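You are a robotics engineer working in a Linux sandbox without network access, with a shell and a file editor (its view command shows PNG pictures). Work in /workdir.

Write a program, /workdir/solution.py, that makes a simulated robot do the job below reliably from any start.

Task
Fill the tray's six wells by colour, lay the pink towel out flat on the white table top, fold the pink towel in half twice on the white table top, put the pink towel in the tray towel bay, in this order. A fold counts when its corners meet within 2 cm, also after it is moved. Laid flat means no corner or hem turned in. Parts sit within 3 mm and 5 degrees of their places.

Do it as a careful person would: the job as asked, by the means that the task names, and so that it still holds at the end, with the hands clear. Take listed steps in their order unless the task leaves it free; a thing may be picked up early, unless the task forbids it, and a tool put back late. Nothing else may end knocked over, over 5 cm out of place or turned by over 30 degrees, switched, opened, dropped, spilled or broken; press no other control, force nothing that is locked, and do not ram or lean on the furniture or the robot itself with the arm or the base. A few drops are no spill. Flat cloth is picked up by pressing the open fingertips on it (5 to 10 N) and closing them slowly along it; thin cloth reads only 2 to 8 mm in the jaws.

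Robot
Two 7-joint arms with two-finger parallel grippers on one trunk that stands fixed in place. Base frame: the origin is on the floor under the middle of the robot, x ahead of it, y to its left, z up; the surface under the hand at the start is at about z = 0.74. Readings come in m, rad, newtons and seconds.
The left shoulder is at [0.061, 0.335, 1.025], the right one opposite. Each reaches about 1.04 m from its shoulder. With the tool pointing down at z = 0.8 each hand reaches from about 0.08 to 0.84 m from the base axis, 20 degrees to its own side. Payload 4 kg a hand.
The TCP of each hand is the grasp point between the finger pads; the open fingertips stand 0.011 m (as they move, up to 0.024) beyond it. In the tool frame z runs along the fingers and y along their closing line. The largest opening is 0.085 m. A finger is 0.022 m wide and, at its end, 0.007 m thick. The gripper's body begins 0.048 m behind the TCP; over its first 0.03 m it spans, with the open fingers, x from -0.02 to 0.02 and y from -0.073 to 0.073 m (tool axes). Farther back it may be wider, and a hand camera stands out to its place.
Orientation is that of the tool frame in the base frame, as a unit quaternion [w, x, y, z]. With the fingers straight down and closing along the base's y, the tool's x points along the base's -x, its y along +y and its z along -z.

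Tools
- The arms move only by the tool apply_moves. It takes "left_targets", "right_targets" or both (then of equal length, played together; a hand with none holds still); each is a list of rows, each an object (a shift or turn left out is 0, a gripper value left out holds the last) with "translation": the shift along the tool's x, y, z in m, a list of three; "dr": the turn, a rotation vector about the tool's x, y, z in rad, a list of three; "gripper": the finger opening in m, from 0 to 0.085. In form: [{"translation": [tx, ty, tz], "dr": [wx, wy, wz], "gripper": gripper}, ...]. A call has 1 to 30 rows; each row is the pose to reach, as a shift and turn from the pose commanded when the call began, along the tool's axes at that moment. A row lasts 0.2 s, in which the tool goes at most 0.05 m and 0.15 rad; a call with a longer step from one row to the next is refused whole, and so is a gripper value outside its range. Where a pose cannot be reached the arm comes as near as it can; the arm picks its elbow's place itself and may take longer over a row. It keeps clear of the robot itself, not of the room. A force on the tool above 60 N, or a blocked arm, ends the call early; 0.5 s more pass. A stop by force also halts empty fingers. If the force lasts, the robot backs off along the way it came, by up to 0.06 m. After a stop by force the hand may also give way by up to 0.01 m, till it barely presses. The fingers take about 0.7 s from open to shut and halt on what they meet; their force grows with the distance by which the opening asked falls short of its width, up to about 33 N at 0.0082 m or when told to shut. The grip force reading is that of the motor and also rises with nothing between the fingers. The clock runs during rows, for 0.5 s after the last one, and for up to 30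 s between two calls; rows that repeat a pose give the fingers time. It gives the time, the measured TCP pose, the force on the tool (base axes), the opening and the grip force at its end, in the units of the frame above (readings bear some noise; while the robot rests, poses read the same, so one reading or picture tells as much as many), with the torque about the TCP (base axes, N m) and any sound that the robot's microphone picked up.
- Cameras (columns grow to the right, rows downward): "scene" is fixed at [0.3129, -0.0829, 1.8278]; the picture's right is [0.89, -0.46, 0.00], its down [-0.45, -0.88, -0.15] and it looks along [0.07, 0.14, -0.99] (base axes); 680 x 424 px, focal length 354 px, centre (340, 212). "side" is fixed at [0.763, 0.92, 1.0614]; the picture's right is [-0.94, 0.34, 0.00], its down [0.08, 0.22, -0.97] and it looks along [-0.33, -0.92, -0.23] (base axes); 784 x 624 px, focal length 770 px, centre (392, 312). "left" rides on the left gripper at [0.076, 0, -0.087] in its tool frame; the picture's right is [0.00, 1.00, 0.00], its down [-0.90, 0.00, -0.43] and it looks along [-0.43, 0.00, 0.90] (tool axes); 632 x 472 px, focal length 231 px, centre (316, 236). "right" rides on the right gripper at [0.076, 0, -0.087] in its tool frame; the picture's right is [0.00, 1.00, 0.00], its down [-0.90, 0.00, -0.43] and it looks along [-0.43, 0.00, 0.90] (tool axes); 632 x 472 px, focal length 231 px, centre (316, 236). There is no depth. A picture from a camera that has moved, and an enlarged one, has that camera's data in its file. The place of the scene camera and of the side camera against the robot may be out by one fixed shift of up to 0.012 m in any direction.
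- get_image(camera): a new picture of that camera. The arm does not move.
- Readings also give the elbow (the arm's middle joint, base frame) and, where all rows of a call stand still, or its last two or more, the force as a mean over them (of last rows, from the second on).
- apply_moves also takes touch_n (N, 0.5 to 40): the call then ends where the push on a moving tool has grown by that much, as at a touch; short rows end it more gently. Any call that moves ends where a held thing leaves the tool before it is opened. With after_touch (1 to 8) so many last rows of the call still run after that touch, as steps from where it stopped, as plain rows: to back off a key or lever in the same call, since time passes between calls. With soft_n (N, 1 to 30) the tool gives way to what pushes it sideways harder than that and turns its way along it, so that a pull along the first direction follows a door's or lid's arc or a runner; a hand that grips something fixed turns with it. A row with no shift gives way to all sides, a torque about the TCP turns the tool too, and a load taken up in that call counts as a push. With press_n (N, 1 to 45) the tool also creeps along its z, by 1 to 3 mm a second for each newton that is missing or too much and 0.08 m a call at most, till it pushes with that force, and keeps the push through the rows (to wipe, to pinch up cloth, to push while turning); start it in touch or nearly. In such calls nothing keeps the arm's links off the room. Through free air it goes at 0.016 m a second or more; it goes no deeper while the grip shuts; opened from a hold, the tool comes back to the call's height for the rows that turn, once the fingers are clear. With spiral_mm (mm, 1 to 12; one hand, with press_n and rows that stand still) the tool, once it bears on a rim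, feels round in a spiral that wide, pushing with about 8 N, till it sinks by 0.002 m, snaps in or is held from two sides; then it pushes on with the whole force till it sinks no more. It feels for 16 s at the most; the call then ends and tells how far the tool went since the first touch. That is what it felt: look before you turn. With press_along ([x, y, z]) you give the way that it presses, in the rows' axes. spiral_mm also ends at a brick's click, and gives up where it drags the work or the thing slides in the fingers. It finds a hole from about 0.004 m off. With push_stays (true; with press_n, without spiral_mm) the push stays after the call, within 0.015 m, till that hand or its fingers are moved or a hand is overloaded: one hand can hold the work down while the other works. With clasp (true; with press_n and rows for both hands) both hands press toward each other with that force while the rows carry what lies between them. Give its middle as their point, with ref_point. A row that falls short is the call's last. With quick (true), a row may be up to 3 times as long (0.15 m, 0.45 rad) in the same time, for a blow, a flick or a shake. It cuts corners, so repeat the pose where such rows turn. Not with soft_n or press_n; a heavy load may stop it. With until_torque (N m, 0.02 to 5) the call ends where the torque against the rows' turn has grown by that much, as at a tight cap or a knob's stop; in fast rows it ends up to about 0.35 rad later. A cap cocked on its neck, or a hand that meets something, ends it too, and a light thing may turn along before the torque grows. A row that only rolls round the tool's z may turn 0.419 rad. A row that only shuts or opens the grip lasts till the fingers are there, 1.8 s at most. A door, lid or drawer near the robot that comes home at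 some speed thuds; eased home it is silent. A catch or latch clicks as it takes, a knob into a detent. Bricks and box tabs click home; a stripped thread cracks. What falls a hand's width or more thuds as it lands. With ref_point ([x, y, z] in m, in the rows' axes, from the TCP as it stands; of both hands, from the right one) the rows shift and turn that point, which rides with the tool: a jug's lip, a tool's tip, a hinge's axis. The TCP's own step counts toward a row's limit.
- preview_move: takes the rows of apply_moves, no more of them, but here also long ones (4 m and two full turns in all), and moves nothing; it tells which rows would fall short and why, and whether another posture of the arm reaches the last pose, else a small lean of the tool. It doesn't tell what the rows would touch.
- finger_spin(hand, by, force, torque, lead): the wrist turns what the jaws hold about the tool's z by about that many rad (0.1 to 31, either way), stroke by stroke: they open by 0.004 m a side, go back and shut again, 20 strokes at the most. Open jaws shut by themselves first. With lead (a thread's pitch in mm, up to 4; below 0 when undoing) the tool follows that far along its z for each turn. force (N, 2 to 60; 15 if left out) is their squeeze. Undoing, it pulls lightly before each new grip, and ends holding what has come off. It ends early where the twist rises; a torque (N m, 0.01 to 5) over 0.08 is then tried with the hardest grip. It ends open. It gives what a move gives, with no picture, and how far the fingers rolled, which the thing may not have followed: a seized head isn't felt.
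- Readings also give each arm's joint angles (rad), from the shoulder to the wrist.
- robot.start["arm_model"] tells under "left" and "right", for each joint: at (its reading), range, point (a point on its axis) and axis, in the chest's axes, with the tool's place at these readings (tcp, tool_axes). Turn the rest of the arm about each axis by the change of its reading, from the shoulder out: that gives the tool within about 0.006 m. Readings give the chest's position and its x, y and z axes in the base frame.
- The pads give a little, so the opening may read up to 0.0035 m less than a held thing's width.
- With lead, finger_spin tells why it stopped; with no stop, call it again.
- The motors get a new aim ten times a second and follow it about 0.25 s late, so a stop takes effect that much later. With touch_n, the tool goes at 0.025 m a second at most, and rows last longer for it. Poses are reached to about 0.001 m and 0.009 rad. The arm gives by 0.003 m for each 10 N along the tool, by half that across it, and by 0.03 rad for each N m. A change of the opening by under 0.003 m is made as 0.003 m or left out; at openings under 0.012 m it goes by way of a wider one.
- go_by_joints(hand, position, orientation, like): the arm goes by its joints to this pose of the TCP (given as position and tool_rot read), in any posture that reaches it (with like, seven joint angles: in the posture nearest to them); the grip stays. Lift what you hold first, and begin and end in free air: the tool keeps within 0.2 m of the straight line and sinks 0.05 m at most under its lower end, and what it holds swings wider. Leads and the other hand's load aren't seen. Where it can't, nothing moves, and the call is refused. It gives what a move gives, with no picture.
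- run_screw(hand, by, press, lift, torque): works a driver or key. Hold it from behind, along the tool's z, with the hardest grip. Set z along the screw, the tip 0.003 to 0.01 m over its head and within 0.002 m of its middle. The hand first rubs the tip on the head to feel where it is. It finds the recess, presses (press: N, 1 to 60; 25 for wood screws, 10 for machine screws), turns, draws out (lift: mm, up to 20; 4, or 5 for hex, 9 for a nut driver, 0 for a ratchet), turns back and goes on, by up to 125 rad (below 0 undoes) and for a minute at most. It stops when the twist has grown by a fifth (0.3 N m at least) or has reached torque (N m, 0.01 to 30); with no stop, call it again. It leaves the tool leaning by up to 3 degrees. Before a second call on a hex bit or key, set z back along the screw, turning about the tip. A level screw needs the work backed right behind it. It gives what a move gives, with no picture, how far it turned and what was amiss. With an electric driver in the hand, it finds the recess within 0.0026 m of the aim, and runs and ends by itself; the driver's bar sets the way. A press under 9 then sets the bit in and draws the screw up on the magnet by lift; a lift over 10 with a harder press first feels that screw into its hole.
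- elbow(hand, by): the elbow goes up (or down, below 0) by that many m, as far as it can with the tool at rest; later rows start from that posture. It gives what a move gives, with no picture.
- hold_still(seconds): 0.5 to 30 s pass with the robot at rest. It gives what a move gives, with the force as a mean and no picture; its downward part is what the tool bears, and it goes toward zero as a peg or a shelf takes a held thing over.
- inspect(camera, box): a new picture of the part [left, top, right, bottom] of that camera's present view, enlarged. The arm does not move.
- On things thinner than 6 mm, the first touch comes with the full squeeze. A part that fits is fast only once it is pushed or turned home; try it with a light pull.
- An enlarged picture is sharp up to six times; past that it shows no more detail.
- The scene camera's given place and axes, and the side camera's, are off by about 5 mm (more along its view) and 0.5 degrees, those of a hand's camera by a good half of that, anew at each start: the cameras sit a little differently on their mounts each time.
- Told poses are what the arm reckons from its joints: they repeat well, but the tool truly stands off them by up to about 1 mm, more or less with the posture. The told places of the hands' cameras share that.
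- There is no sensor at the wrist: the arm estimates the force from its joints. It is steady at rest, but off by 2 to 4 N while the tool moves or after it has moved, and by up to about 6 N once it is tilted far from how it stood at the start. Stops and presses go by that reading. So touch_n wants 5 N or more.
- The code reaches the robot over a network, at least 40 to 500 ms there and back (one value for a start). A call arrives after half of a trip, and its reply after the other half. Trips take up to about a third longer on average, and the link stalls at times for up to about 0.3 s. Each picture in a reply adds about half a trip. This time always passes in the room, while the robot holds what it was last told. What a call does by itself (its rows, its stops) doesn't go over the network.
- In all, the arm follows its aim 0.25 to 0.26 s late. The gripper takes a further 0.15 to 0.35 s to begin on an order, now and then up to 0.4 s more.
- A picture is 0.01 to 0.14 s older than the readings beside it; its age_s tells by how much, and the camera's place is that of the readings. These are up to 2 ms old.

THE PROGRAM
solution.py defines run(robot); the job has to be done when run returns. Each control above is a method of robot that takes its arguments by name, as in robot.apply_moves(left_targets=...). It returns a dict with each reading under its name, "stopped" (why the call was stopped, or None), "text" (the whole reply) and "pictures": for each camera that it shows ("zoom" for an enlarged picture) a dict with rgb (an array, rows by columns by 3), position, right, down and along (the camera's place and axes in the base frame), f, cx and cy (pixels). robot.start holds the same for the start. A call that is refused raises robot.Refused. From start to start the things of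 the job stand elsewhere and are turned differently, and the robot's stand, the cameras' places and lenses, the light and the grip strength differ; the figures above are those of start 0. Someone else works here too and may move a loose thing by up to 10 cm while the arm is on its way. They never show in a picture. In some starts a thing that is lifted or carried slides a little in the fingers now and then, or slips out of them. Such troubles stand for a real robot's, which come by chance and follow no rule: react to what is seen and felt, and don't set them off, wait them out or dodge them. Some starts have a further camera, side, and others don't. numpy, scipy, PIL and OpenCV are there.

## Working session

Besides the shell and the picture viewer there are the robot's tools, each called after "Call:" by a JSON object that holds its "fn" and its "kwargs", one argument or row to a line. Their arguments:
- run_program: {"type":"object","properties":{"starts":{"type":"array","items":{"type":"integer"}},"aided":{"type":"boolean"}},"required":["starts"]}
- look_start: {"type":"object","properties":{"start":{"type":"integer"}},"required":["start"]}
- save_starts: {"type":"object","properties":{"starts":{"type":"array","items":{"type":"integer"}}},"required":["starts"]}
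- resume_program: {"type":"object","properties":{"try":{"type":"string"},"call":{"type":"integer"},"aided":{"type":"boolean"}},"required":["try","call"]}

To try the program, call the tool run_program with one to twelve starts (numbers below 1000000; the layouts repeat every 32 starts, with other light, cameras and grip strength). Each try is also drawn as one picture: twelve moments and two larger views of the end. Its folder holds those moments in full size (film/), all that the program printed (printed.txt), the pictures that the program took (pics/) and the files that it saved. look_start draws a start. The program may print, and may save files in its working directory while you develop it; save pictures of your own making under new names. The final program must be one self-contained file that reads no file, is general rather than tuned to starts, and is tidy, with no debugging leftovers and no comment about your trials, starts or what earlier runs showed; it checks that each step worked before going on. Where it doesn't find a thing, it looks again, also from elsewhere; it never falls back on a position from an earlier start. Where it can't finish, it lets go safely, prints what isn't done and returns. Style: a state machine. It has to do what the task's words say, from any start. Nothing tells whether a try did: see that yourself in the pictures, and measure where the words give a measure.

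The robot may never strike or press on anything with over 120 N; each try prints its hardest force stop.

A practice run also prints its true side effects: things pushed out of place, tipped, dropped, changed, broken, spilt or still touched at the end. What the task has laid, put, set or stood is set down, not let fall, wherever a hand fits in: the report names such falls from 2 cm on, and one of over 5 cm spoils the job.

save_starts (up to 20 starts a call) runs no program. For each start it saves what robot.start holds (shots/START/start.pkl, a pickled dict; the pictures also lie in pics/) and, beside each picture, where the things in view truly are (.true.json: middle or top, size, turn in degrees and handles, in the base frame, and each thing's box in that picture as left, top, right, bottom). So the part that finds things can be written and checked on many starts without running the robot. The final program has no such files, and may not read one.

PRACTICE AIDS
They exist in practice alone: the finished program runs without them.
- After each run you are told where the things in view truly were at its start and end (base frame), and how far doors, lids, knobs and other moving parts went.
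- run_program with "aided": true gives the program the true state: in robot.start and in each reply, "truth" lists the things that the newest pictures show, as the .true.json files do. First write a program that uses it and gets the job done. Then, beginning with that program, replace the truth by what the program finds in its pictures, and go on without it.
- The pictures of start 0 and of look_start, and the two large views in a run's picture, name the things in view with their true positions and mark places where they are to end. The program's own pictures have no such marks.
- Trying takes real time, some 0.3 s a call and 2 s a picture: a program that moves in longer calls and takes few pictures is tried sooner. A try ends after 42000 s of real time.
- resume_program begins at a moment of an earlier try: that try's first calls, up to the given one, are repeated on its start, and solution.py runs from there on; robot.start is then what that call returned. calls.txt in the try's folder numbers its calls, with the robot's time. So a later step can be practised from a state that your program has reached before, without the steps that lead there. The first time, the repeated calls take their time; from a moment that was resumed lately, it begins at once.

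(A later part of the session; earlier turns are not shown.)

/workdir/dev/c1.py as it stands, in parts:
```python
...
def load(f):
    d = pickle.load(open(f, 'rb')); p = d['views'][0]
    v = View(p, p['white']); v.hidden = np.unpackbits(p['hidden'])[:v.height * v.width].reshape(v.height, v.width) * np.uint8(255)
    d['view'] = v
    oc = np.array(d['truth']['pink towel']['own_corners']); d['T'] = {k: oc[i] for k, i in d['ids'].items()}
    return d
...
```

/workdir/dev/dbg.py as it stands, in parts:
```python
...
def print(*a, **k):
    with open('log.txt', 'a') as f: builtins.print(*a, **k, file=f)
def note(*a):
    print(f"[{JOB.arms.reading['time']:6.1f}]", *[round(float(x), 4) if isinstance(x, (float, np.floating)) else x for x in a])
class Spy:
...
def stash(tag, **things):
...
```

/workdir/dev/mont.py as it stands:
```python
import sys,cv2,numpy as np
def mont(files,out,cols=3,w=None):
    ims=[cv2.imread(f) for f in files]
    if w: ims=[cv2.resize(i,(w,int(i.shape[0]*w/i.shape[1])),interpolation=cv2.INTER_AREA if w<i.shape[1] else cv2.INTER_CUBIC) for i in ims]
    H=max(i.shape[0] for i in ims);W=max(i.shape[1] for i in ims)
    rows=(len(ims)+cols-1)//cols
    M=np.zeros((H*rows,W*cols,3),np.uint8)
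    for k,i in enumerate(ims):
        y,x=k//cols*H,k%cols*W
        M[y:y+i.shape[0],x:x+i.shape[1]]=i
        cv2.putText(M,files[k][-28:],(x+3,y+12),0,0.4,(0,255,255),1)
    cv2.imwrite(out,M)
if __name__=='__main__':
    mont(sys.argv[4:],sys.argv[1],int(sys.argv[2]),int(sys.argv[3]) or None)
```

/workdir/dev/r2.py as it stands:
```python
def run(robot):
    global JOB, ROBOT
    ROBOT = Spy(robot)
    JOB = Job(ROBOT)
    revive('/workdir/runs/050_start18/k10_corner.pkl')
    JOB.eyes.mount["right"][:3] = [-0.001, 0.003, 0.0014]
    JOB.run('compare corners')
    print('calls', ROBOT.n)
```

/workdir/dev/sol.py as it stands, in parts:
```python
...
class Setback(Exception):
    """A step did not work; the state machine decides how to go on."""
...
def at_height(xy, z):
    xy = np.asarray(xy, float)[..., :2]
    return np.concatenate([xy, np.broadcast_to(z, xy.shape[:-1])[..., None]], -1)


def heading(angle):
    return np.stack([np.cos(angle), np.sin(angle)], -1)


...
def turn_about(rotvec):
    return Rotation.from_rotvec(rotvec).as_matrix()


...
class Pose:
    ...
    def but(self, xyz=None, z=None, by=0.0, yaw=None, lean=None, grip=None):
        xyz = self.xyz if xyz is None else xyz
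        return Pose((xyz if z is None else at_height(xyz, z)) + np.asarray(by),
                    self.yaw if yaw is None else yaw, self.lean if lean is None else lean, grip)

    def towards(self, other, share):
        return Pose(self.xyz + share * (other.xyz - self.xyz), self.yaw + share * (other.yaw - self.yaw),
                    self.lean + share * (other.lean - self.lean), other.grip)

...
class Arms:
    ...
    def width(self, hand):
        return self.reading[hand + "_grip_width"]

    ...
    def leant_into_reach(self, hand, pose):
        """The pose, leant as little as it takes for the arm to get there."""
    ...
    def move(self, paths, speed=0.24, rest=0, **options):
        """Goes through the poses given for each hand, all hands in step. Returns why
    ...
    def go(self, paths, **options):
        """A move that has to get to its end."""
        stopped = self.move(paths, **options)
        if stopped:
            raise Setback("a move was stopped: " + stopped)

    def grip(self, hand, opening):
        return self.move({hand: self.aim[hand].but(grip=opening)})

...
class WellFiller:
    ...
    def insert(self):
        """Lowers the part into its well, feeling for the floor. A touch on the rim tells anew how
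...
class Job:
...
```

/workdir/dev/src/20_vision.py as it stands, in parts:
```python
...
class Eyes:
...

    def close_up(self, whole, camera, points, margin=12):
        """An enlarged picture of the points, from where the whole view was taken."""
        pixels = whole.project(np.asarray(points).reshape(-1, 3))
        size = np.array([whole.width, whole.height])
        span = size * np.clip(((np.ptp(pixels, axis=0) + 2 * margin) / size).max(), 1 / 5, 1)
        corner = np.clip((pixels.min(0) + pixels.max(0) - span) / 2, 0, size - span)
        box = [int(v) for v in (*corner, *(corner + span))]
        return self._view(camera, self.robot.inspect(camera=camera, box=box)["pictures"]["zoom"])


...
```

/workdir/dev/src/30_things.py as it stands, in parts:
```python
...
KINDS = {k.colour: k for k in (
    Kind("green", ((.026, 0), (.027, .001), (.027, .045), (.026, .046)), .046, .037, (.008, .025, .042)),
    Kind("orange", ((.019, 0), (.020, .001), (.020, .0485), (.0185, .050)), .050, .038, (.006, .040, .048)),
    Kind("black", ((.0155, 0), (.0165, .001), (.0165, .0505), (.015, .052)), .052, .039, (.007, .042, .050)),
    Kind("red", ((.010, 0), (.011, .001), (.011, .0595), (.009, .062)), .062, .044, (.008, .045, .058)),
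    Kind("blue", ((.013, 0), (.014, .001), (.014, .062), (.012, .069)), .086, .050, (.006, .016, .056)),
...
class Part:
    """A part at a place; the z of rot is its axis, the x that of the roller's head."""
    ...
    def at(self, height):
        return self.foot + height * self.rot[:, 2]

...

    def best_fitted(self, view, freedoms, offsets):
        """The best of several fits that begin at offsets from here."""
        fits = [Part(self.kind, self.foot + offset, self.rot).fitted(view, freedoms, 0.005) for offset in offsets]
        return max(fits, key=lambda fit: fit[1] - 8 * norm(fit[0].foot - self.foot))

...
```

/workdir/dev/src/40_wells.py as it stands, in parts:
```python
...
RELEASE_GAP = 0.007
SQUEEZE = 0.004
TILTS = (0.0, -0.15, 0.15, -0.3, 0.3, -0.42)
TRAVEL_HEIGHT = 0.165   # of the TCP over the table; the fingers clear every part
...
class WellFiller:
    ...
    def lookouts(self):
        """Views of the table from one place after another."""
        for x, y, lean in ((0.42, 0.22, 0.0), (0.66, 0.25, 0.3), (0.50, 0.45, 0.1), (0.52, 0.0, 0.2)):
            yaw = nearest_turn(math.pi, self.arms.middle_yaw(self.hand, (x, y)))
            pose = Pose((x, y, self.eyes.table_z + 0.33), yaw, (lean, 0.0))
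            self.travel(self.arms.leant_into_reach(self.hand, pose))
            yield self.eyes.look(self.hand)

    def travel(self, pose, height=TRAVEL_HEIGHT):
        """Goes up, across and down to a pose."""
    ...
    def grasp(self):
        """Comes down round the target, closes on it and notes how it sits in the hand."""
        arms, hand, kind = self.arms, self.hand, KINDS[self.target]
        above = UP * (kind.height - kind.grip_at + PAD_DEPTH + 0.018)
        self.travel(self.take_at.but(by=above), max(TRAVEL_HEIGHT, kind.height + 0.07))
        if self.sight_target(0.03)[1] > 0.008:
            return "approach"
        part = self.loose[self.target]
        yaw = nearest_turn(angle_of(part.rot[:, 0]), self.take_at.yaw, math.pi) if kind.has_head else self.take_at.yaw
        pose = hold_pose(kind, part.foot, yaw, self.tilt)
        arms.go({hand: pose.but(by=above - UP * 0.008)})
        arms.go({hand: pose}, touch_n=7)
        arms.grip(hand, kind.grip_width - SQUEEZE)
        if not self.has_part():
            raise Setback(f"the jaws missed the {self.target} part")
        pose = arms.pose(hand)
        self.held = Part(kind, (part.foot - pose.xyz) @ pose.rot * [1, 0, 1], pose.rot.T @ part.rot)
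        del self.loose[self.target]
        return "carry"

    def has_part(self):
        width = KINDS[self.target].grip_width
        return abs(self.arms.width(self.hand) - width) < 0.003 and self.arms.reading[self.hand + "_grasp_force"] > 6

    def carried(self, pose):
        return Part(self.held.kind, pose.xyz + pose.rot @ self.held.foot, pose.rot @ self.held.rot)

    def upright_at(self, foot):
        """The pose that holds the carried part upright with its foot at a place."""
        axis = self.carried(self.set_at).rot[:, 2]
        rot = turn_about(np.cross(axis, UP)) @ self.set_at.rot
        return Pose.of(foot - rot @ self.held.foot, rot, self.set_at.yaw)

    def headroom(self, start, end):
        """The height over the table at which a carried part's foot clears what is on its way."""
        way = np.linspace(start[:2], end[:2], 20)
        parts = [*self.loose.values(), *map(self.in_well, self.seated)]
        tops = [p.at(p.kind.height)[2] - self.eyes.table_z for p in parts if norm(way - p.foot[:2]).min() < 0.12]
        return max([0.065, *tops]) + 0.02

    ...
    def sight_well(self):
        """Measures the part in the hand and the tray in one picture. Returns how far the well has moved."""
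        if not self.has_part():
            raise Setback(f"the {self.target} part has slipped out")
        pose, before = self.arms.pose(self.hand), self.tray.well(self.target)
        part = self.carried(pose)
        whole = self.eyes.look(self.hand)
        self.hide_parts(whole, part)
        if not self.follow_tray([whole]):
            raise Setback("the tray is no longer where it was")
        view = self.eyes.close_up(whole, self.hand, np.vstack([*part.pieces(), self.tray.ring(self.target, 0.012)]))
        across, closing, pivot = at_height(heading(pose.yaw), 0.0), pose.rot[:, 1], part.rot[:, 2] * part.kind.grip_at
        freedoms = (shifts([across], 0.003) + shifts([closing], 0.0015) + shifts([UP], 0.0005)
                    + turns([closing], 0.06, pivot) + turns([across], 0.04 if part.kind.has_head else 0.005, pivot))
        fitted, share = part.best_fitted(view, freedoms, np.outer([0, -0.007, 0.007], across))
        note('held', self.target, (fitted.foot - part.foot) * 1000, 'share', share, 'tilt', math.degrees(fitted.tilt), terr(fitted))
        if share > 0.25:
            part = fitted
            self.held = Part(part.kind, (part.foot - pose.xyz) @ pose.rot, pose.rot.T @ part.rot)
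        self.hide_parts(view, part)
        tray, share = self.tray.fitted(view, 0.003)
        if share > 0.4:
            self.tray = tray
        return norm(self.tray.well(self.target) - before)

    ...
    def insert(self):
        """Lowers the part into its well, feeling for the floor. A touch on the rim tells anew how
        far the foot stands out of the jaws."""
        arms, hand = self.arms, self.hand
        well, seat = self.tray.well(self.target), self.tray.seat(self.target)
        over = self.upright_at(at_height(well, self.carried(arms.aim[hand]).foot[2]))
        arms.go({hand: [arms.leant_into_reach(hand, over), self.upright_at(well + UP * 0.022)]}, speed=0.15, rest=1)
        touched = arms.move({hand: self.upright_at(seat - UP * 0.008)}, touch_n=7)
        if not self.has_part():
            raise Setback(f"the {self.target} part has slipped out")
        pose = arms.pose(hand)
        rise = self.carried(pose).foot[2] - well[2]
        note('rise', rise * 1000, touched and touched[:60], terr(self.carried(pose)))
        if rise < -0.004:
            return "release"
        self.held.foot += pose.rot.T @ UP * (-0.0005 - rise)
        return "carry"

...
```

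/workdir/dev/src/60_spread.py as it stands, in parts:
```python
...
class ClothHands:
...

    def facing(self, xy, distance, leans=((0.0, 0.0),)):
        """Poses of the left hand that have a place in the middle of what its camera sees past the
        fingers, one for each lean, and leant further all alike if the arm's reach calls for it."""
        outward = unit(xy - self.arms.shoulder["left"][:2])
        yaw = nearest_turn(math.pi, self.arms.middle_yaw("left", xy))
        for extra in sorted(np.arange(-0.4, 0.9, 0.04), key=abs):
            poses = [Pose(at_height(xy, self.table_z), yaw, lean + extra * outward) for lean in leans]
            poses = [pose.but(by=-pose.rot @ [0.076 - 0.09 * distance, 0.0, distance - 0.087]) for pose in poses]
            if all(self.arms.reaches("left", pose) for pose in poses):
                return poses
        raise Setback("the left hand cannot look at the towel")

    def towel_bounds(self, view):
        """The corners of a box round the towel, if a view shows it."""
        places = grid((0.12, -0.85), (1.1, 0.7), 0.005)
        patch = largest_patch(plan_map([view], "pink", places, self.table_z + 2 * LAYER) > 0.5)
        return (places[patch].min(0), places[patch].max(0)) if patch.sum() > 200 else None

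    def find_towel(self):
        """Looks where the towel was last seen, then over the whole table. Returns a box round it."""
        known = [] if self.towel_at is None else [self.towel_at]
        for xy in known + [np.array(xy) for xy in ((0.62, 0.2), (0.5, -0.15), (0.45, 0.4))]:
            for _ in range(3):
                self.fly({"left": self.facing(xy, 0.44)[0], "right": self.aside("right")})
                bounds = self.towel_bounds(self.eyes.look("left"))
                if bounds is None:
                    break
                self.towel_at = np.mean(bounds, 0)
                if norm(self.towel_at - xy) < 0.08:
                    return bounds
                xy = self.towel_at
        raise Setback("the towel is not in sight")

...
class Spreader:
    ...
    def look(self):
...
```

```bash
cd /workdir/runs; grep -h -B2 -A2 "left the tool" 069_start2[02]/log.txt 033_start9/log.txt 053_start8/log.txt 033_start8/log.txt | cut -c1-220 | head -50; cd ../dev; python3 mont.py m1.png 3 500 ../runs/069_start27/film/07_178s.png ../runs/069_start27/film/08_226s.png ../runs/069_start27/film/11_390s.png $(ls ../runs/069_start27/pics/*.png | sed -n '32,34p'); ls ../runs/069_start27/pics/*.png | sed -n '28,36p'
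```

```text
[1129.5] two {'left': (array([0.5992, 0.1097, 0.7686]), -2.46, array([0., 0.])), 'right': (array([ 0.4752, -0.0088,  0.7672]), -2.23, array([0.2133, 0.2775]))} [1. 0.] False
[1141.2] pinched {'left': 0.0032, 'right': 0.0} {'left': np.float64(-0.5), 'right': np.float64(2.7)}
   STOP 846 stopped in row 3 (right hand): the held thing left the tool; the commanded pose is now the measured one
spread by two: a move was stopped: stopped in row 3 (right hand): the held thing left the tool; the commanded pose is now the measured one
[1142.6] == put down purple
[1145.0] == look at towel purple
--
[1361.2] one left [ 0.3486 -0.0712  0.7911] [0. 0.] False
[1378.3] pinched {'left': 0.0} {'left': np.float64(-0.9)}
   STOP 950 stopped in row 3 (left hand): the held thing left the tool; the commanded pose is now the measured one
spread by one: a move was stopped: stopped in row 3 (left hand): the held thing left the tool; the commanded pose is now the measured one
[1379.3] == put down purple
[1379.3] == look at towel purple
--
[  61.3] sight black [ 0.5639 -0.0811  0.74  ] 0.7909 err [-1.1 -1.1  0. ]
[  66.3] == carry black
   STOP 37 stopped in row 14 (left hand): the held thing left the tool; the commanded pose is now the measured one
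carry: a move was stopped: stopped in row 14 (left hand): the held thing left the tool; the commanded pose is now the measured one
[  69.9] == let go black
[  71.1] == survey black
--
[ 109.8] sight blue [ 0.4586 -0.01    0.74  ] 0.8831 err [-0.4 -2.   0. ]
[ 116.3] == carry blue
   STOP 75 stopped in row 14 (left hand): the held thing left the tool; the commanded pose is now the measured one
carry: a move was stopped: stopped in row 14 (left hand): the held thing left the tool; the commanded pose is now the measured one
[ 119.5] == let go blue
[ 120.8] == survey blue
--
[ 909.8] two {'left': (array([ 0.59  , -0.073 ,  0.7686]), -3.23, array([ 0., -0.])), 'right': (array([ 0.4219, -0.086 ,  0.7658]), -3.14, array([0.5   , 0.0021]))} [1. 0.] False
[ 920.0] pinched {'left': 0.0016, 'right': 0.0048}
   STOP 602 stopped in row 7 (left hand): the held thing left the tool; the commanded pose is now the measured one
spread by two: a move was stopped: stopped in row 7 (left hand): the held thing left the tool; the commanded pose is now the measured one
[ 922.5] == put down purple
[ 927.4] == look at towel purple
../runs/069_start27/pics/069_left.png
../runs/069_start27/pics/070_zoom.png
../runs/069_start27/pics/077_left.png
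../runs/069_start27/pics/078_zoom.png
../runs/069_start27/pics/085_left.png
../runs/069_start27/pics/086_zoom.png
../runs/069_start27/pics/089_left.png
../runs/069_start27/pics/090_zoom.png
../runs/069_start27/pics/097_left.png
```

View /workdir/dev/m1.png

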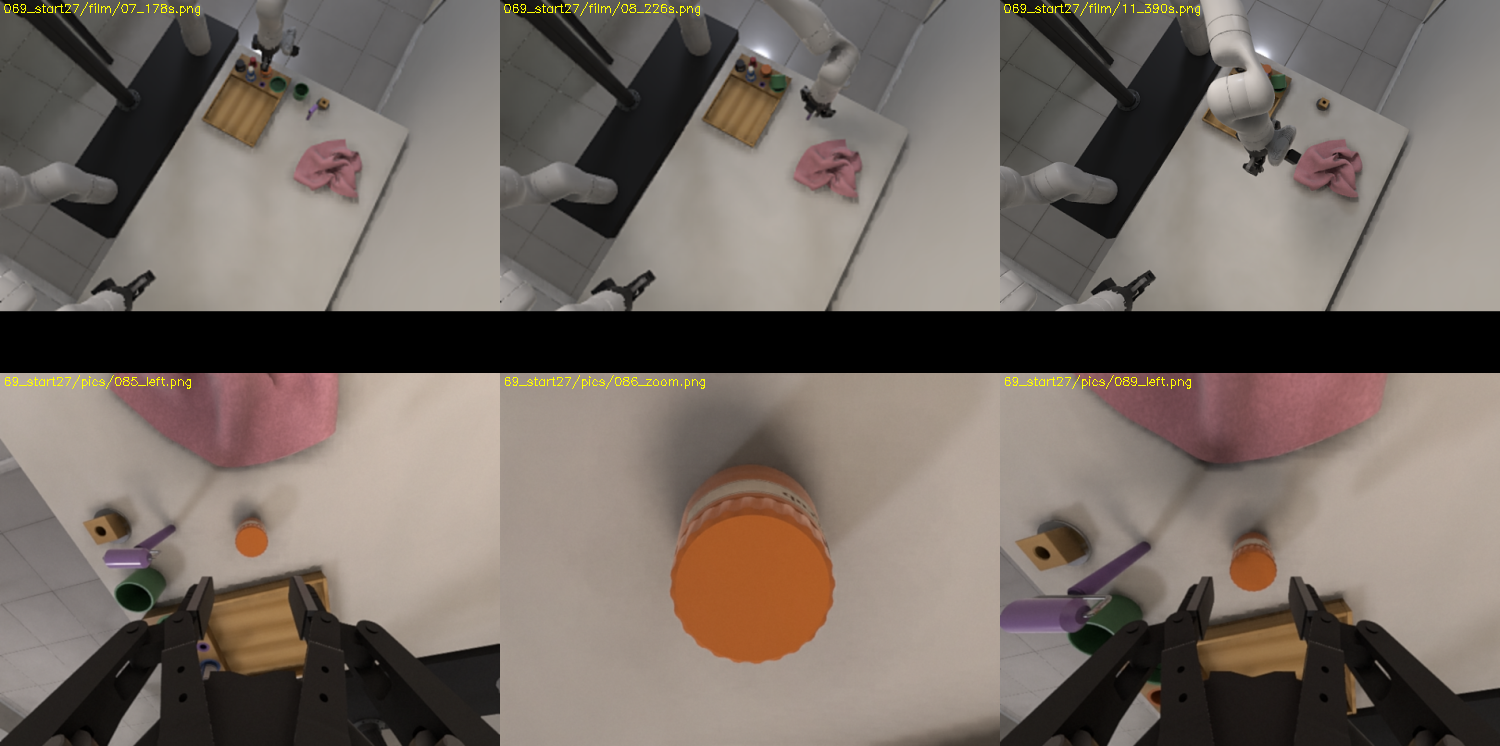

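```bash
cd /workdir; cat > solution.py <<'EOF'
def run(robot):
    r = robot.start
    print(r['left_grip_width'], r['left_grasp_force'], r['text'][:600])
    for k in range(2):
        r = robot.hold_still(seconds=0.5)
        print(r['left_grip_width'], r['left_grasp_force'])
    r = robot.apply_moves(left_targets=[{'gripper': 0.046}])
    print(r['left_grip_width'], r['left_grasp_force'], r['time'])
EOF
```

```text
(no output)
```

Call:
{"fn": "resume_program", "kwargs": {
  "try": "069_start27",
  "call": 105
}}

```text
start 27: the program ran to its end; ended at 202 s after 3 calls; force stops 0; side effects: facial cup is still touched; picture: runs/070_start27/film.png
truly, at the start (base frame, m): green mask cup middle [0.502, 0.338, 0.763], turned 33.0 degrees; orange scrub pot middle [0.539, 0.157, 0.765], turned 9.0 degrees; blue toner flask middle [0.674, 0.356, 0.783], turned 5.0 degrees; black charcoal tub middle [0.587, 0.015, 0.766], turned 110.0 degrees; red balm stick middle [0.589, -0.092, 0.771], turned 169.0 degrees; purple face roller middle [0.573, 0.265, 0.796], turned 75.0 degrees; pink towel middle [0.746, 0.134, 0.759], its own corners [[0.756, 0.145, 0.743], [0.857, 0.094, 0.747], [0.643, 0.069, 0.743], [0.73, 0.261, 0.744]], 37% lying open; white table top top [0.558, -0.306, 0.74], turned 90.0 degrees; tray towel bay top [0.34, 0.175, 0.745], turned 90.0 degrees; roller holder middle [0.598, 0.343, 0.753], turned -90.0 degrees; facial tray middle [0.34, 0.219, 0.752], turned -90.0 degrees
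truly, at the end (base frame, m): green mask cup middle [0.366, 0.327, 0.896], turned 33.0 degrees; orange scrub pot middle [0.351, 0.343, 0.77], turned 9.0 degrees; blue toner flask middle [0.31, 0.301, 0.788], turned -24.0 degrees; black charcoal tub middle [0.255, 0.317, 0.771], turned 124.0 degrees; red balm stick middle [0.292, 0.349, 0.776], turned -66.0 degrees; purple face roller middle [0.573, 0.265, 0.796], turned 75.0 degrees; pink towel middle [0.746, 0.134, 0.759], its own corners [[0.756, 0.145, 0.743], [0.857, 0.094, 0.747], [0.643, 0.069, 0.743], [0.73, 0.261, 0.744]], 37% lying open; white table top top [0.558, -0.306, 0.74], turned 90.0 degrees; tray towel bay top [0.34, 0.175, 0.745], turned 90.0 degrees; facial tray middle [0.34, 0.219, 0.752], turned -90.0 degrees; roller holder middle [0.598, 0.343, 0.753], turned -90.0 degrees
0.0528 6.0 time: 197.2
left_position: [0.3642, 0.3266, 0.9179]
left_tool_rot: [0.002, 1.0, -0.003, 0.01]
left_force: [0.4, 0.8, 0.9]
left_torque: [0.3, 0.09, 0.0]
left_grip_width: 0.0528
left_grasp_force: 6.0
left_joint angles: [-0.019, 0.159, -0.026, 2.155, 0.002, 0.806, -0.002]
left_elbow: [0.1261, 0.337, 1.4401]
right_position: [0.4, -0.4501, 1.0401]
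right_tool_rot: [-0.002, 0.986, -0.164, 0.0]
right_force: [-0.9, -0.6, 1.7]
right_torque: [0.25, -0.2, -0.07]
right_grip_width: 0.0853
right_grasp_force: 0.1
right_joint angles: [-0.595, 0.157, -0.291, 1.716, 0.044, 1.274, -0.035]
right_elbow: [0.1099, -0
0.0528 6.0
0.0528 6.3
0.0528 21.0 201.3
```

```bash
cd /workdir
python3 - <<'EOF'
import pickle
d=pickle.load(open('/workdir/runs/069_start30/k17_relief.pkl','rb')) if False else None
import sys; sys.path.insert(0,'/workdir/dev')
d=pickle.load(open('/workdir/runs/069_start30/k01_wells.pkl','rb'))
for k,v in d['truth'].items():
    if 'purple' in k or 'blue' in k or 'holder' in k: print(v)
EOF
cat dev/r1.py dev/build.py dev/res.sh; sed -n 175,376p dev/src/60_spread.py
```

```text
{'name': 'blue toner flask', 'centre': [0.31, 0.301, 0.788], 'size': [0.028, 0.028, 0.086], 'yaw': -90.0, 'tilt': 0, 'foot_top_z': [0.745, 0.831]}
{'name': 'purple face roller', 'centre': [0.315, 0.241, 0.753], 'size': [0.05, 0.018, 0.113], 'yaw': 111.0, 'tilt': 88, 'foot_top_z': [0.742, 0.763]}
{'name': 'roller holder', 'centre': [0.606, 0.36, 0.753], 'size': [0.05, 0.05, 0.026], 'yaw': -90.0, 'tilt': 0, 'foot_top_z': [0.74, 0.766]}
def run(robot):
    global JOB, ROBOT
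    ROBOT = Spy(robot)
    JOB = Job(ROBOT)
    JOB.run()
    print('calls', ROBOT.n)
import glob,sys
src=''.join(open(f).read() for f in sorted(glob.glob('/workdir/dev/src/*.py')))
open('/workdir/dev/sol.py','w').write(src)
if len(sys.argv)>1:
    open('/workdir/solution.py','w').write(src+''.join('\n\n'+open('/workdir/dev/'+a).read() for a in sys.argv[1:] if a!='final'))
# usage: res.sh run kNN state  -> builds a resume program, prints the call number
f=$(ls /workdir/runs/$1/$2_*.pkl)
cat > /workdir/dev/r2.py <<EOT
def run(robot):
    global JOB, ROBOT
    ROBOT = Spy(robot)
    JOB = Job(ROBOT)
    revive('$f')
    $4
    JOB.run('$3')
    print('calls', ROBOT.n)
EOT
cd /workdir/dev; python3 build.py dbg.py r2.py
        return offset

    def nip(self, poses, opening=PINCH_OPENING, force=PINCH_FORCE):
        """Presses the open fingertips on the cloth and closes them along it. Returns the hands that are empty."""
        arms = self.arms
        self.fly({h: pose.but(by=UP * HOVER, grip=opening) for h, pose in poses.items()})
        arms.go({h: pose.but(by=UP * 0.008) for h, pose in poses.items()}, speed=0.15, rest=2)
        idle = {h: np.clip(arms.reading[h + "_force"][2], -1, 3) for h in poses}
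        press = force + float(np.mean(list(idle.values())))
        for _ in range(4):
            arms.go({h: arms.aim[h].but() for h in poses}, rest=4, press_n=press)
            if all(arms.reading[h + "_force"][2] - idle[h] > force / 2 for h in poses):
                break
        arms.go({h: arms.aim[h].but(grip=0.0) for h in poses}, press_n=press)
        note('pinched', {h: arms.width(h) for h in poses}, idle)
        return [h for h in poses if arms.width(h) < EMPTY_JAWS]

    def pinch(self, poses, opening=PINCH_OPENING, force=PINCH_FORCE):
        empty = self.nip(poses, opening, force)
        if empty:
            self.nip({h: poses[h] for h in empty}, opening, 9.5)
        self.check_hold(poses)

    def check_hold(self, hands):
        for hand in hands:
            if self.arms.width(hand) < EMPTY_JAWS:
                raise Setback(f"the {hand} hand has no hold on the towel")

    def let_go(self, hands, opening=PINCH_OPENING):
        self.arms.go({h: self.arms.aim[h].but(grip=opening) for h in hands})
        self.arms.go(self.within_reach({h: [self.arms.aim[h].but(by=UP * HOVER)] for h in hands}))


# ------------------------------------------------------------------ laying the towel flat

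class Spreader:
    """The states that open the towel out. It is lifted by the best hem in sight and drawn
    down onto the table, which bares more of its hems, until it is held by two corners."""

    def __init__(self, cloth):
        self.cloth, self.arms = cloth, cloth.arms
        self.table_z = cloth.table_z
        self.place = None           # the middle of the free room on the table
        self.tray = None
        self.relief = None
        self.plan = None
        self.missed = []            # places where a pinch has failed since the towel last moved
        self.chance = np.random.default_rng(0)

    def find_room(self, tray):
        self.tray = tray
        self.place = np.array([BEST_WORK_PLACE[0], min(-0.03, tray.top[1] - 0.152 - 0.045 - TOWEL_SIDE / 2)])
        return "look at towel"

    def look(self):
        relief = self.relief = self.cloth.relief()
        in_place = norm(relief.middle - self.place) < 0.07
        note('relief', relief.middle, 'area', relief.area, 'corners', len(relief.corners))
        if in_place and relief.lies_flat():
            return "first fold"
        if self.tray.in_bay(relief.middle):
            return "take out"
        pairs = [pair for pair in relief.hem_pairs() if all(map(self.usable, pair))][:40:3]
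        if self.cloth.top_hem:
            pairs, self.cloth.top_hem = [self.cloth.top_hem], None
        if norm(relief.middle - self.place) < 0.2:
            for pair in pairs:
                self.plan = self.plan_for_two(*pair)
                if self.plan:
                    return "spread by two"
        return "spread by one"

    def usable(self, spot):
        return all(norm(spot.xy - xy) > 0.03 for xy in self.missed) and not self.tray.covers(spot.xy, 0.04)

    def take(self, poses):
        try:
            self.cloth.pinch(poses)
        except Setback:
            self.missed += [pose.xyz[:2] + 0.02 * pose.rot[:2, 2] for h, pose in poses.items()
                            if not EMPTY_JAWS < self.arms.width(h) < 0.03]
            raise
        self.missed = []

    def plan_for_two(self, a, b):
        """The poses that pinch a hem at two spots and those that set it down, or None."""
        plans = []
        for spots, trail in (({"left": a, "right": b}, FORWARD), ({"left": b, "right": a}, -FORWARD)):
            across = spots["left"].xy - spots["right"].xy
            if unit(across)[1] < -0.5:
                continue
            middle = self.place - (TOWEL_SIDE / 2 - 0.02) * trail
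            spare = max(0.0, TOWEL_SIDE - 2 * CORNER_INSET - norm(across)) / 2
            middle = middle + [0, spare * (spots["left"].at_corner - spots["right"].at_corner)]
            ends = {h: Spot(middle + [0, side * norm(across) / 2], trail) for h, side in zip(HANDS, (1, -1))}
            for flips in itertools.product((0, math.pi), repeat=2):
                yaws = {h: nearest_turn(closing_yaw(spots[h].inward) + flip, self.arms.middle_yaw(h, spots[h].xy))
                        for h, flip in zip(HANDS, flips)}
                end_yaws = {h: yaws[h] + nearest_turn(angle_of(trail) - angle_of(spots[h].inward), 0) for h in HANDS}
                cost, take = self.cloth.side_by_side(spots, yaws, self.table_z + a.height)
                if take:
                    end_cost, put = self.cloth.side_by_side(ends, end_yaws, self.table_z + 2 * LAYER)
                    twist = sum((end_yaws[h] - self.arms.middle_yaw(h, ends[h].xy)) ** 2 for h in HANDS)
                    if put:
                        plans.append((cost + 0.5 * end_cost + 0.03 * twist, take, put, trail, a.at_corner and b.at_corner))
        return min(plans, key=lambda plan: plan[0])[1:] if plans else None

    def by_two(self):
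        cloth, arms = self.cloth, self.arms
        take, put, trail, whole_hem = self.plan
        note('two', {h: (p.xyz, round(p.yaw, 2), p.lean) for h, p in take.items()}, trail, whole_hem)
        self.take(take)
        hang = TOWEL_SIDE + (0.02 if whole_hem else 0.08)
        put = {h: pose.but(by=-pose.rot[:, 2] * (tip_length(0.005) - tip_length(PINCH_OPENING))) for h, pose in put.items()}

        def over(back, up):
            return {h: pose.but(by=at_height(back * trail, up)) for h, pose in put.items()}
        raised = {h: arms.aim[h].but(by=UP * 0.10) for h in HANDS}
        arms.go(cloth.within_reach(together([raised, *turning(raised, over(0.30, hang))])), rest=2)
        cloth.check_hold(HANDS)
        peek('hang')
        arms.go(cloth.within_reach(together(
            [over(0.29, 0.30), *(over(s - 0.02, s) for s in (0.25, 0.19, 0.13, 0.07)), over(-0.006, 0.025), put])), speed=0.2)
        cloth.let_go(HANDS)
        cloth.towel_at = self.place
        return "look at towel"

    def lone_spots(self):
        """Spots for one hand: flat corners, then flat hems, then the outline's far ends."""
        relief = self.relief
        spots = [(0.1 + 0.1 * spot.at_corner, spot) for spot, _ in relief.hem_spots()]
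        spots += [(0.0, Spot(xy + 0.016 * inward, inward)) for xy, inward in zip(relief.outline[::8], relief.inward[::8])]
        return [spot for _, spot in sorted(
            spots, key=lambda s: -s[0] - norm(s[1].xy - relief.middle) - 0.03 * self.chance.random())]

    def by_one(self):
        cloth, arms = self.cloth, self.arms
        for spot in filter(self.usable, self.lone_spots()):
            jaws = spot.xy + np.outer(np.linspace(0, 0.024, 9), spot.inward)
            z = self.table_z + max(LAYER, np.median(self.relief.value(self.relief.height, jaws)))
            options = [(cost + 0.1 * abs(yaw - arms.middle_yaw(h, spot.xy)), h, pose) for h in HANDS
                       for yaw in [nearest_turn(closing_yaw(spot.inward), arms.middle_yaw(h, spot.xy), math.pi)]
                       for cost, pose in cloth.leanings(h, spot, yaw, z)]
            if options:
                break
        else:
            self.missed = []
            raise Setback("the towel is out of reach")
        _, hand, take = min(options, key=lambda option: option[0])
        note('one', hand, take.xyz, take.lean, spot.at_corner)
        other = HANDS[hand == "left"]
        cloth.fly({other: cloth.aside(other)})
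        self.take({hand: take})
        ends = [(self.place - 0.17 * trail, trail) for trail in heading(np.radians([-35, 35, 145, 215]))]
        xy, trail = min(ends, key=lambda end: abs(take.yaw + nearest_turn(angle_of(end[1]) - angle_of(spot.inward), 0)
                                                  - arms.middle_yaw(hand, end[0]))
                        + 3 * norm(end[0] - arms.shoulder[hand][:2]))
        yaw = take.yaw + nearest_turn(angle_of(trail) - angle_of(spot.inward), 0)
        put = tips_at(xy, self.table_z + 2 * LAYER, yaw)

        def over(back, up):
            return put.but(by=at_height(back * trail, up))
        start = arms.aim[hand]
        lifted = [start.but(by=at_height(0.25 * up * unit(self.place - spot.xy) * [0, 1], up)) for up in (0.1, 0.2, 0.3, 0.42)]
        arms.go(cloth.within_reach({hand: lifted + [lifted[-1].towards(over(0.36, 0.44), k / 4) for k in range(1, 5)]}), rest=2)
        cloth.check_hold([hand])
        peek('hang')
        arms.go(cloth.within_reach({hand: [over(0.35, 0.39), *(over(s - 0.02, s) for s in (0.31, 0.25, 0.19, 0.13, 0.07)),
                                           over(-0.006, 0.025), put]}), speed=0.2)
        cloth.let_go([hand])
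        cloth.towel_at = self.place
        return "look at towel"

    def take_out(self):
        """Takes a towel that has to be folded anew out of the bay."""
        cloth, arms, relief = self.cloth, self.arms, self.relief
        places = relief.low + CELL * np.argwhere(relief.covered)
        places = places[self.tray.in_bay(places, -0.05)]
        if not len(places):
            return "spread by one"
        xy = places[norm(places - relief.oblong()[0][0]).argmin()]
        yaw = nearest_turn(closing_yaw(self.tray.rot[:2, 1]), arms.middle_yaw("left", xy), math.pi)
        cloth.fly({"right": cloth.aside("right")})
        z = self.table_z + max(TRAY_FLOOR + LAYER, relief.value(relief.height, xy))
        cloth.pinch({"left": arms.leant_into_reach("left", tips_at(xy, z, yaw, opening=PINCH_OPENING))})
        away = at_height(unit(self.place - xy), 0.0)
        arms.go(cloth.within_reach({"left": [arms.aim["left"].but(by=UP * up + 0.3 * up * away) for up in (0.1, 0.2, 0.32)]}))
        return "put down"

    def put_down(self):
        """After a setback: lowers whatever is still held onto the table and lets go."""
        arms, cloth = self.arms, self.cloth
        held = [h for h in HANDS if arms.opening[h] == 0]
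        if held:
            middle = np.mean([arms.aim[h].xyz for h in held], 0)
            if middle[2] > self.table_z + 0.08 and any(arms.width(h) >= EMPTY_JAWS for h in held):
                shift = self.place - middle[:2]
                arms.move(cloth.within_reach({h: [arms.aim[h].but(by=at_height(shift, 0.0)), arms.aim[h].but(
                    z=self.table_z + 0.05, by=at_height(shift - 0.1 * FORWARD, 0.0))] for h in held}), speed=0.2)
                cloth.towel_at = self.place
            cloth.let_go(held)
        return "look at towel"
```

```bash
cd /workdir/dev; python3 - <<'EOF'
import re
def sub(f, a, b, n=1):
    s = open(f).read(); assert s.count(a) >= 1, (f, a); open(f, 'w').write(s.replace(a, b) if n == 0 else s.replace(a, b, n))
W = 'src/40_wells.py'
sub(W, "SQUEEZE = 0.004\n", "SQUEEZES = (0.004, 0.0075)      # by how much the jaws are told to close past a part, first and if that is weak\nFIRM_GRIP = 15.0\n")
sub(W, """        arms.grip(hand, kind.grip_width - SQUEEZE)
        if not self.has_part():
            raise Setback(f"the jaws missed the {self.target} part")
""", """        self.close_on(kind.grip_width)
""")
sub(W, """    def has_part(self):
        width = KINDS[self.target].grip_width
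        return abs(self.arms.width(self.hand) - width) < 0.003 and self.arms.reading[self.hand + "_grasp_force"] > 6
""", """    def close_on(self, width):
        """Closes the jaws on a part of a known width till the grip is firm."""
        for squeeze in SQUEEZES:
            self.arms.grip(self.hand, width - squeeze)
            note('grip', self.arms.width(self.hand) - width, self.arms.reading[self.hand + "_grasp_force"])
            if self.arms.reading[self.hand + "_grasp_force"] > FIRM_GRIP:
                break
        if not self.has_part() or self.arms.width(self.hand) > width + 0.004:
            raise Setback(f"the jaws missed the {self.target} part")

    def has_part(self):
        return self.arms.width(self.hand) > self.arms.opening[self.hand] + 0.0012
""")
sub(W, """        fitted, share = part.best_fitted(view, freedoms, np.outer([0, -0.007, 0.007], across))
""", """        swings = np.outer([0, -0.07, 0.07] if part.kind.has_head else [0], across)
        fitted, share = part.best_fitted(view, freedoms, np.outer([0, -0.007, 0.007], across), swings)
""")
sub(W, "        if rise < -0.004:\n", "        if rise < -0.008:\n")
T = 'src/30_things.py'
sub(T, '''    def best_fitted(self, view, freedoms, offsets):
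        """The best of several fits that begin at offsets from here."""
        fits = [Part(self.kind, self.foot + offset, self.rot).fitted(view, freedoms, 0.005) for offset in offsets]
''', '''    def turned(self, rotvec, height):
        """The part, turned about the place on its axis at a height."""
        rot = turn_about(rotvec) @ self.rot
        return Part(self.kind, self.at(height) - height * rot[:, 2], rot)

    def best_fitted(self, view, freedoms, offsets, swings=np.zeros((1, 3))):
        """The best of several fits that begin at offsets from here, and swung about the place of the grip."""
        fits = [Part(self.kind, self.foot + offset, self.rot).turned(swing, self.kind.grip_at).fitted(view, freedoms, 0.005)
                for offset in offsets for swing in swings]
''')
# facing moves to the eyes
S = 'src/60_spread.py'
s = open(S).read()
a = s.index('    def facing(self'); b = s.index('    def towel_bounds')
open(S, 'w').write((s[:a] + s[b:]).replace('self.facing(', 'self.eyes.facing('))
fac = s[a:b].replace('the left hand cannot look at the towel', 'the left hand cannot look there')
sub('src/20_vision.py', '    def close_up(self', fac + '    def close_up(self')
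EOF
cat > e50.py <<'EOF'
def run(robot):
    global JOB, ROBOT
    ROBOT = Spy(robot); JOB = Job(ROBOT); w, arms, eyes = JOB.wells, JOB.arms, JOB.eyes
    rng = np.random.default_rng(int(robot.start['left_position'][0] * 1e5))
    carry = JOB.states['carry']; dropped = {}
    def drop():
        c = w.target
        if rng.random() < 0.3 and c != 'purple' or w.held is None: return carry[0]()
        part, well = w.carried(arms.pose('left')), w.tray.well(c)
        beyond = well[:2] + (1.7 * part.kind.radius + 0.003) * heading(w.set_at.yaw)
        goal = w.upright_at(at_height(beyond, 0.74 + w.headroom(part.foot, well)))
        up = arms.aim['left'].but(z=goal.xyz[2])
        arms.go({'left': arms.leant_into_reach('left', up)})
        k0 = rng.integers(0, 6)
        path = [arms.leant_into_reach('left', up.towards(goal, k / 6)).but(grip=part.kind.grip_width + 0.015 if k > k0 else None) for k in range(1, 7)]
        arms.move({'left': path}, rest=5)
        views = list(w.lookouts())
        t = [v for k, v in ROBOT.truth.items() if k.startswith(c)][0]; m = np.array(t['centre'])
        near = []
        try:
            for pose in eyes.facing(m[:2], 0.29, 0.4 * heading(np.radians([0, 120, 240]))):
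                w.travel(pose); near.append(eyes.close_up(eyes.look('left'), 'left', m + 0.06 * np.vstack([np.eye(3), -np.eye(3)]), margin=0))
        except Setback as e: print(e)
        note('DROPPED', c, k0, t)
        stash('fallen', views=views + near, colour=c, seated=dict(w.seated), loose={k: (p.foot, p.rot) for k, p in w.loose.items()}, dropped=dict(dropped))
        dropped[c] = 1; w.held = None
        return 'choose' if w.loose else 'done'
    once = {}
    def first(): 
        if w.target in once: return carry[0]()
        once[w.target] = 1; return drop()
    JOB.states['carry'] = (first,) + carry[1:]
    survey = JOB.states['survey']
    JOB.states['survey'] = (lambda: 'done' if dropped else survey[0](),) + survey[1:]
    JOB.states['check wells'] = (lambda: 'done', 'done', 3)
    JOB.run()
EOF
python3 build.py dbg.py e50.py; python3 -c "import ast;ast.parse(open('/workdir/solution.py').read())"
```

```text
  File "<stdin>", line 14
    """, """    def close_on(self, width):
         ^^^^^^^^^^^^^^^^^^^^^^^^^^^^^^^^^
SyntaxError: invalid syntax. Perhaps you forgot a comma?
```

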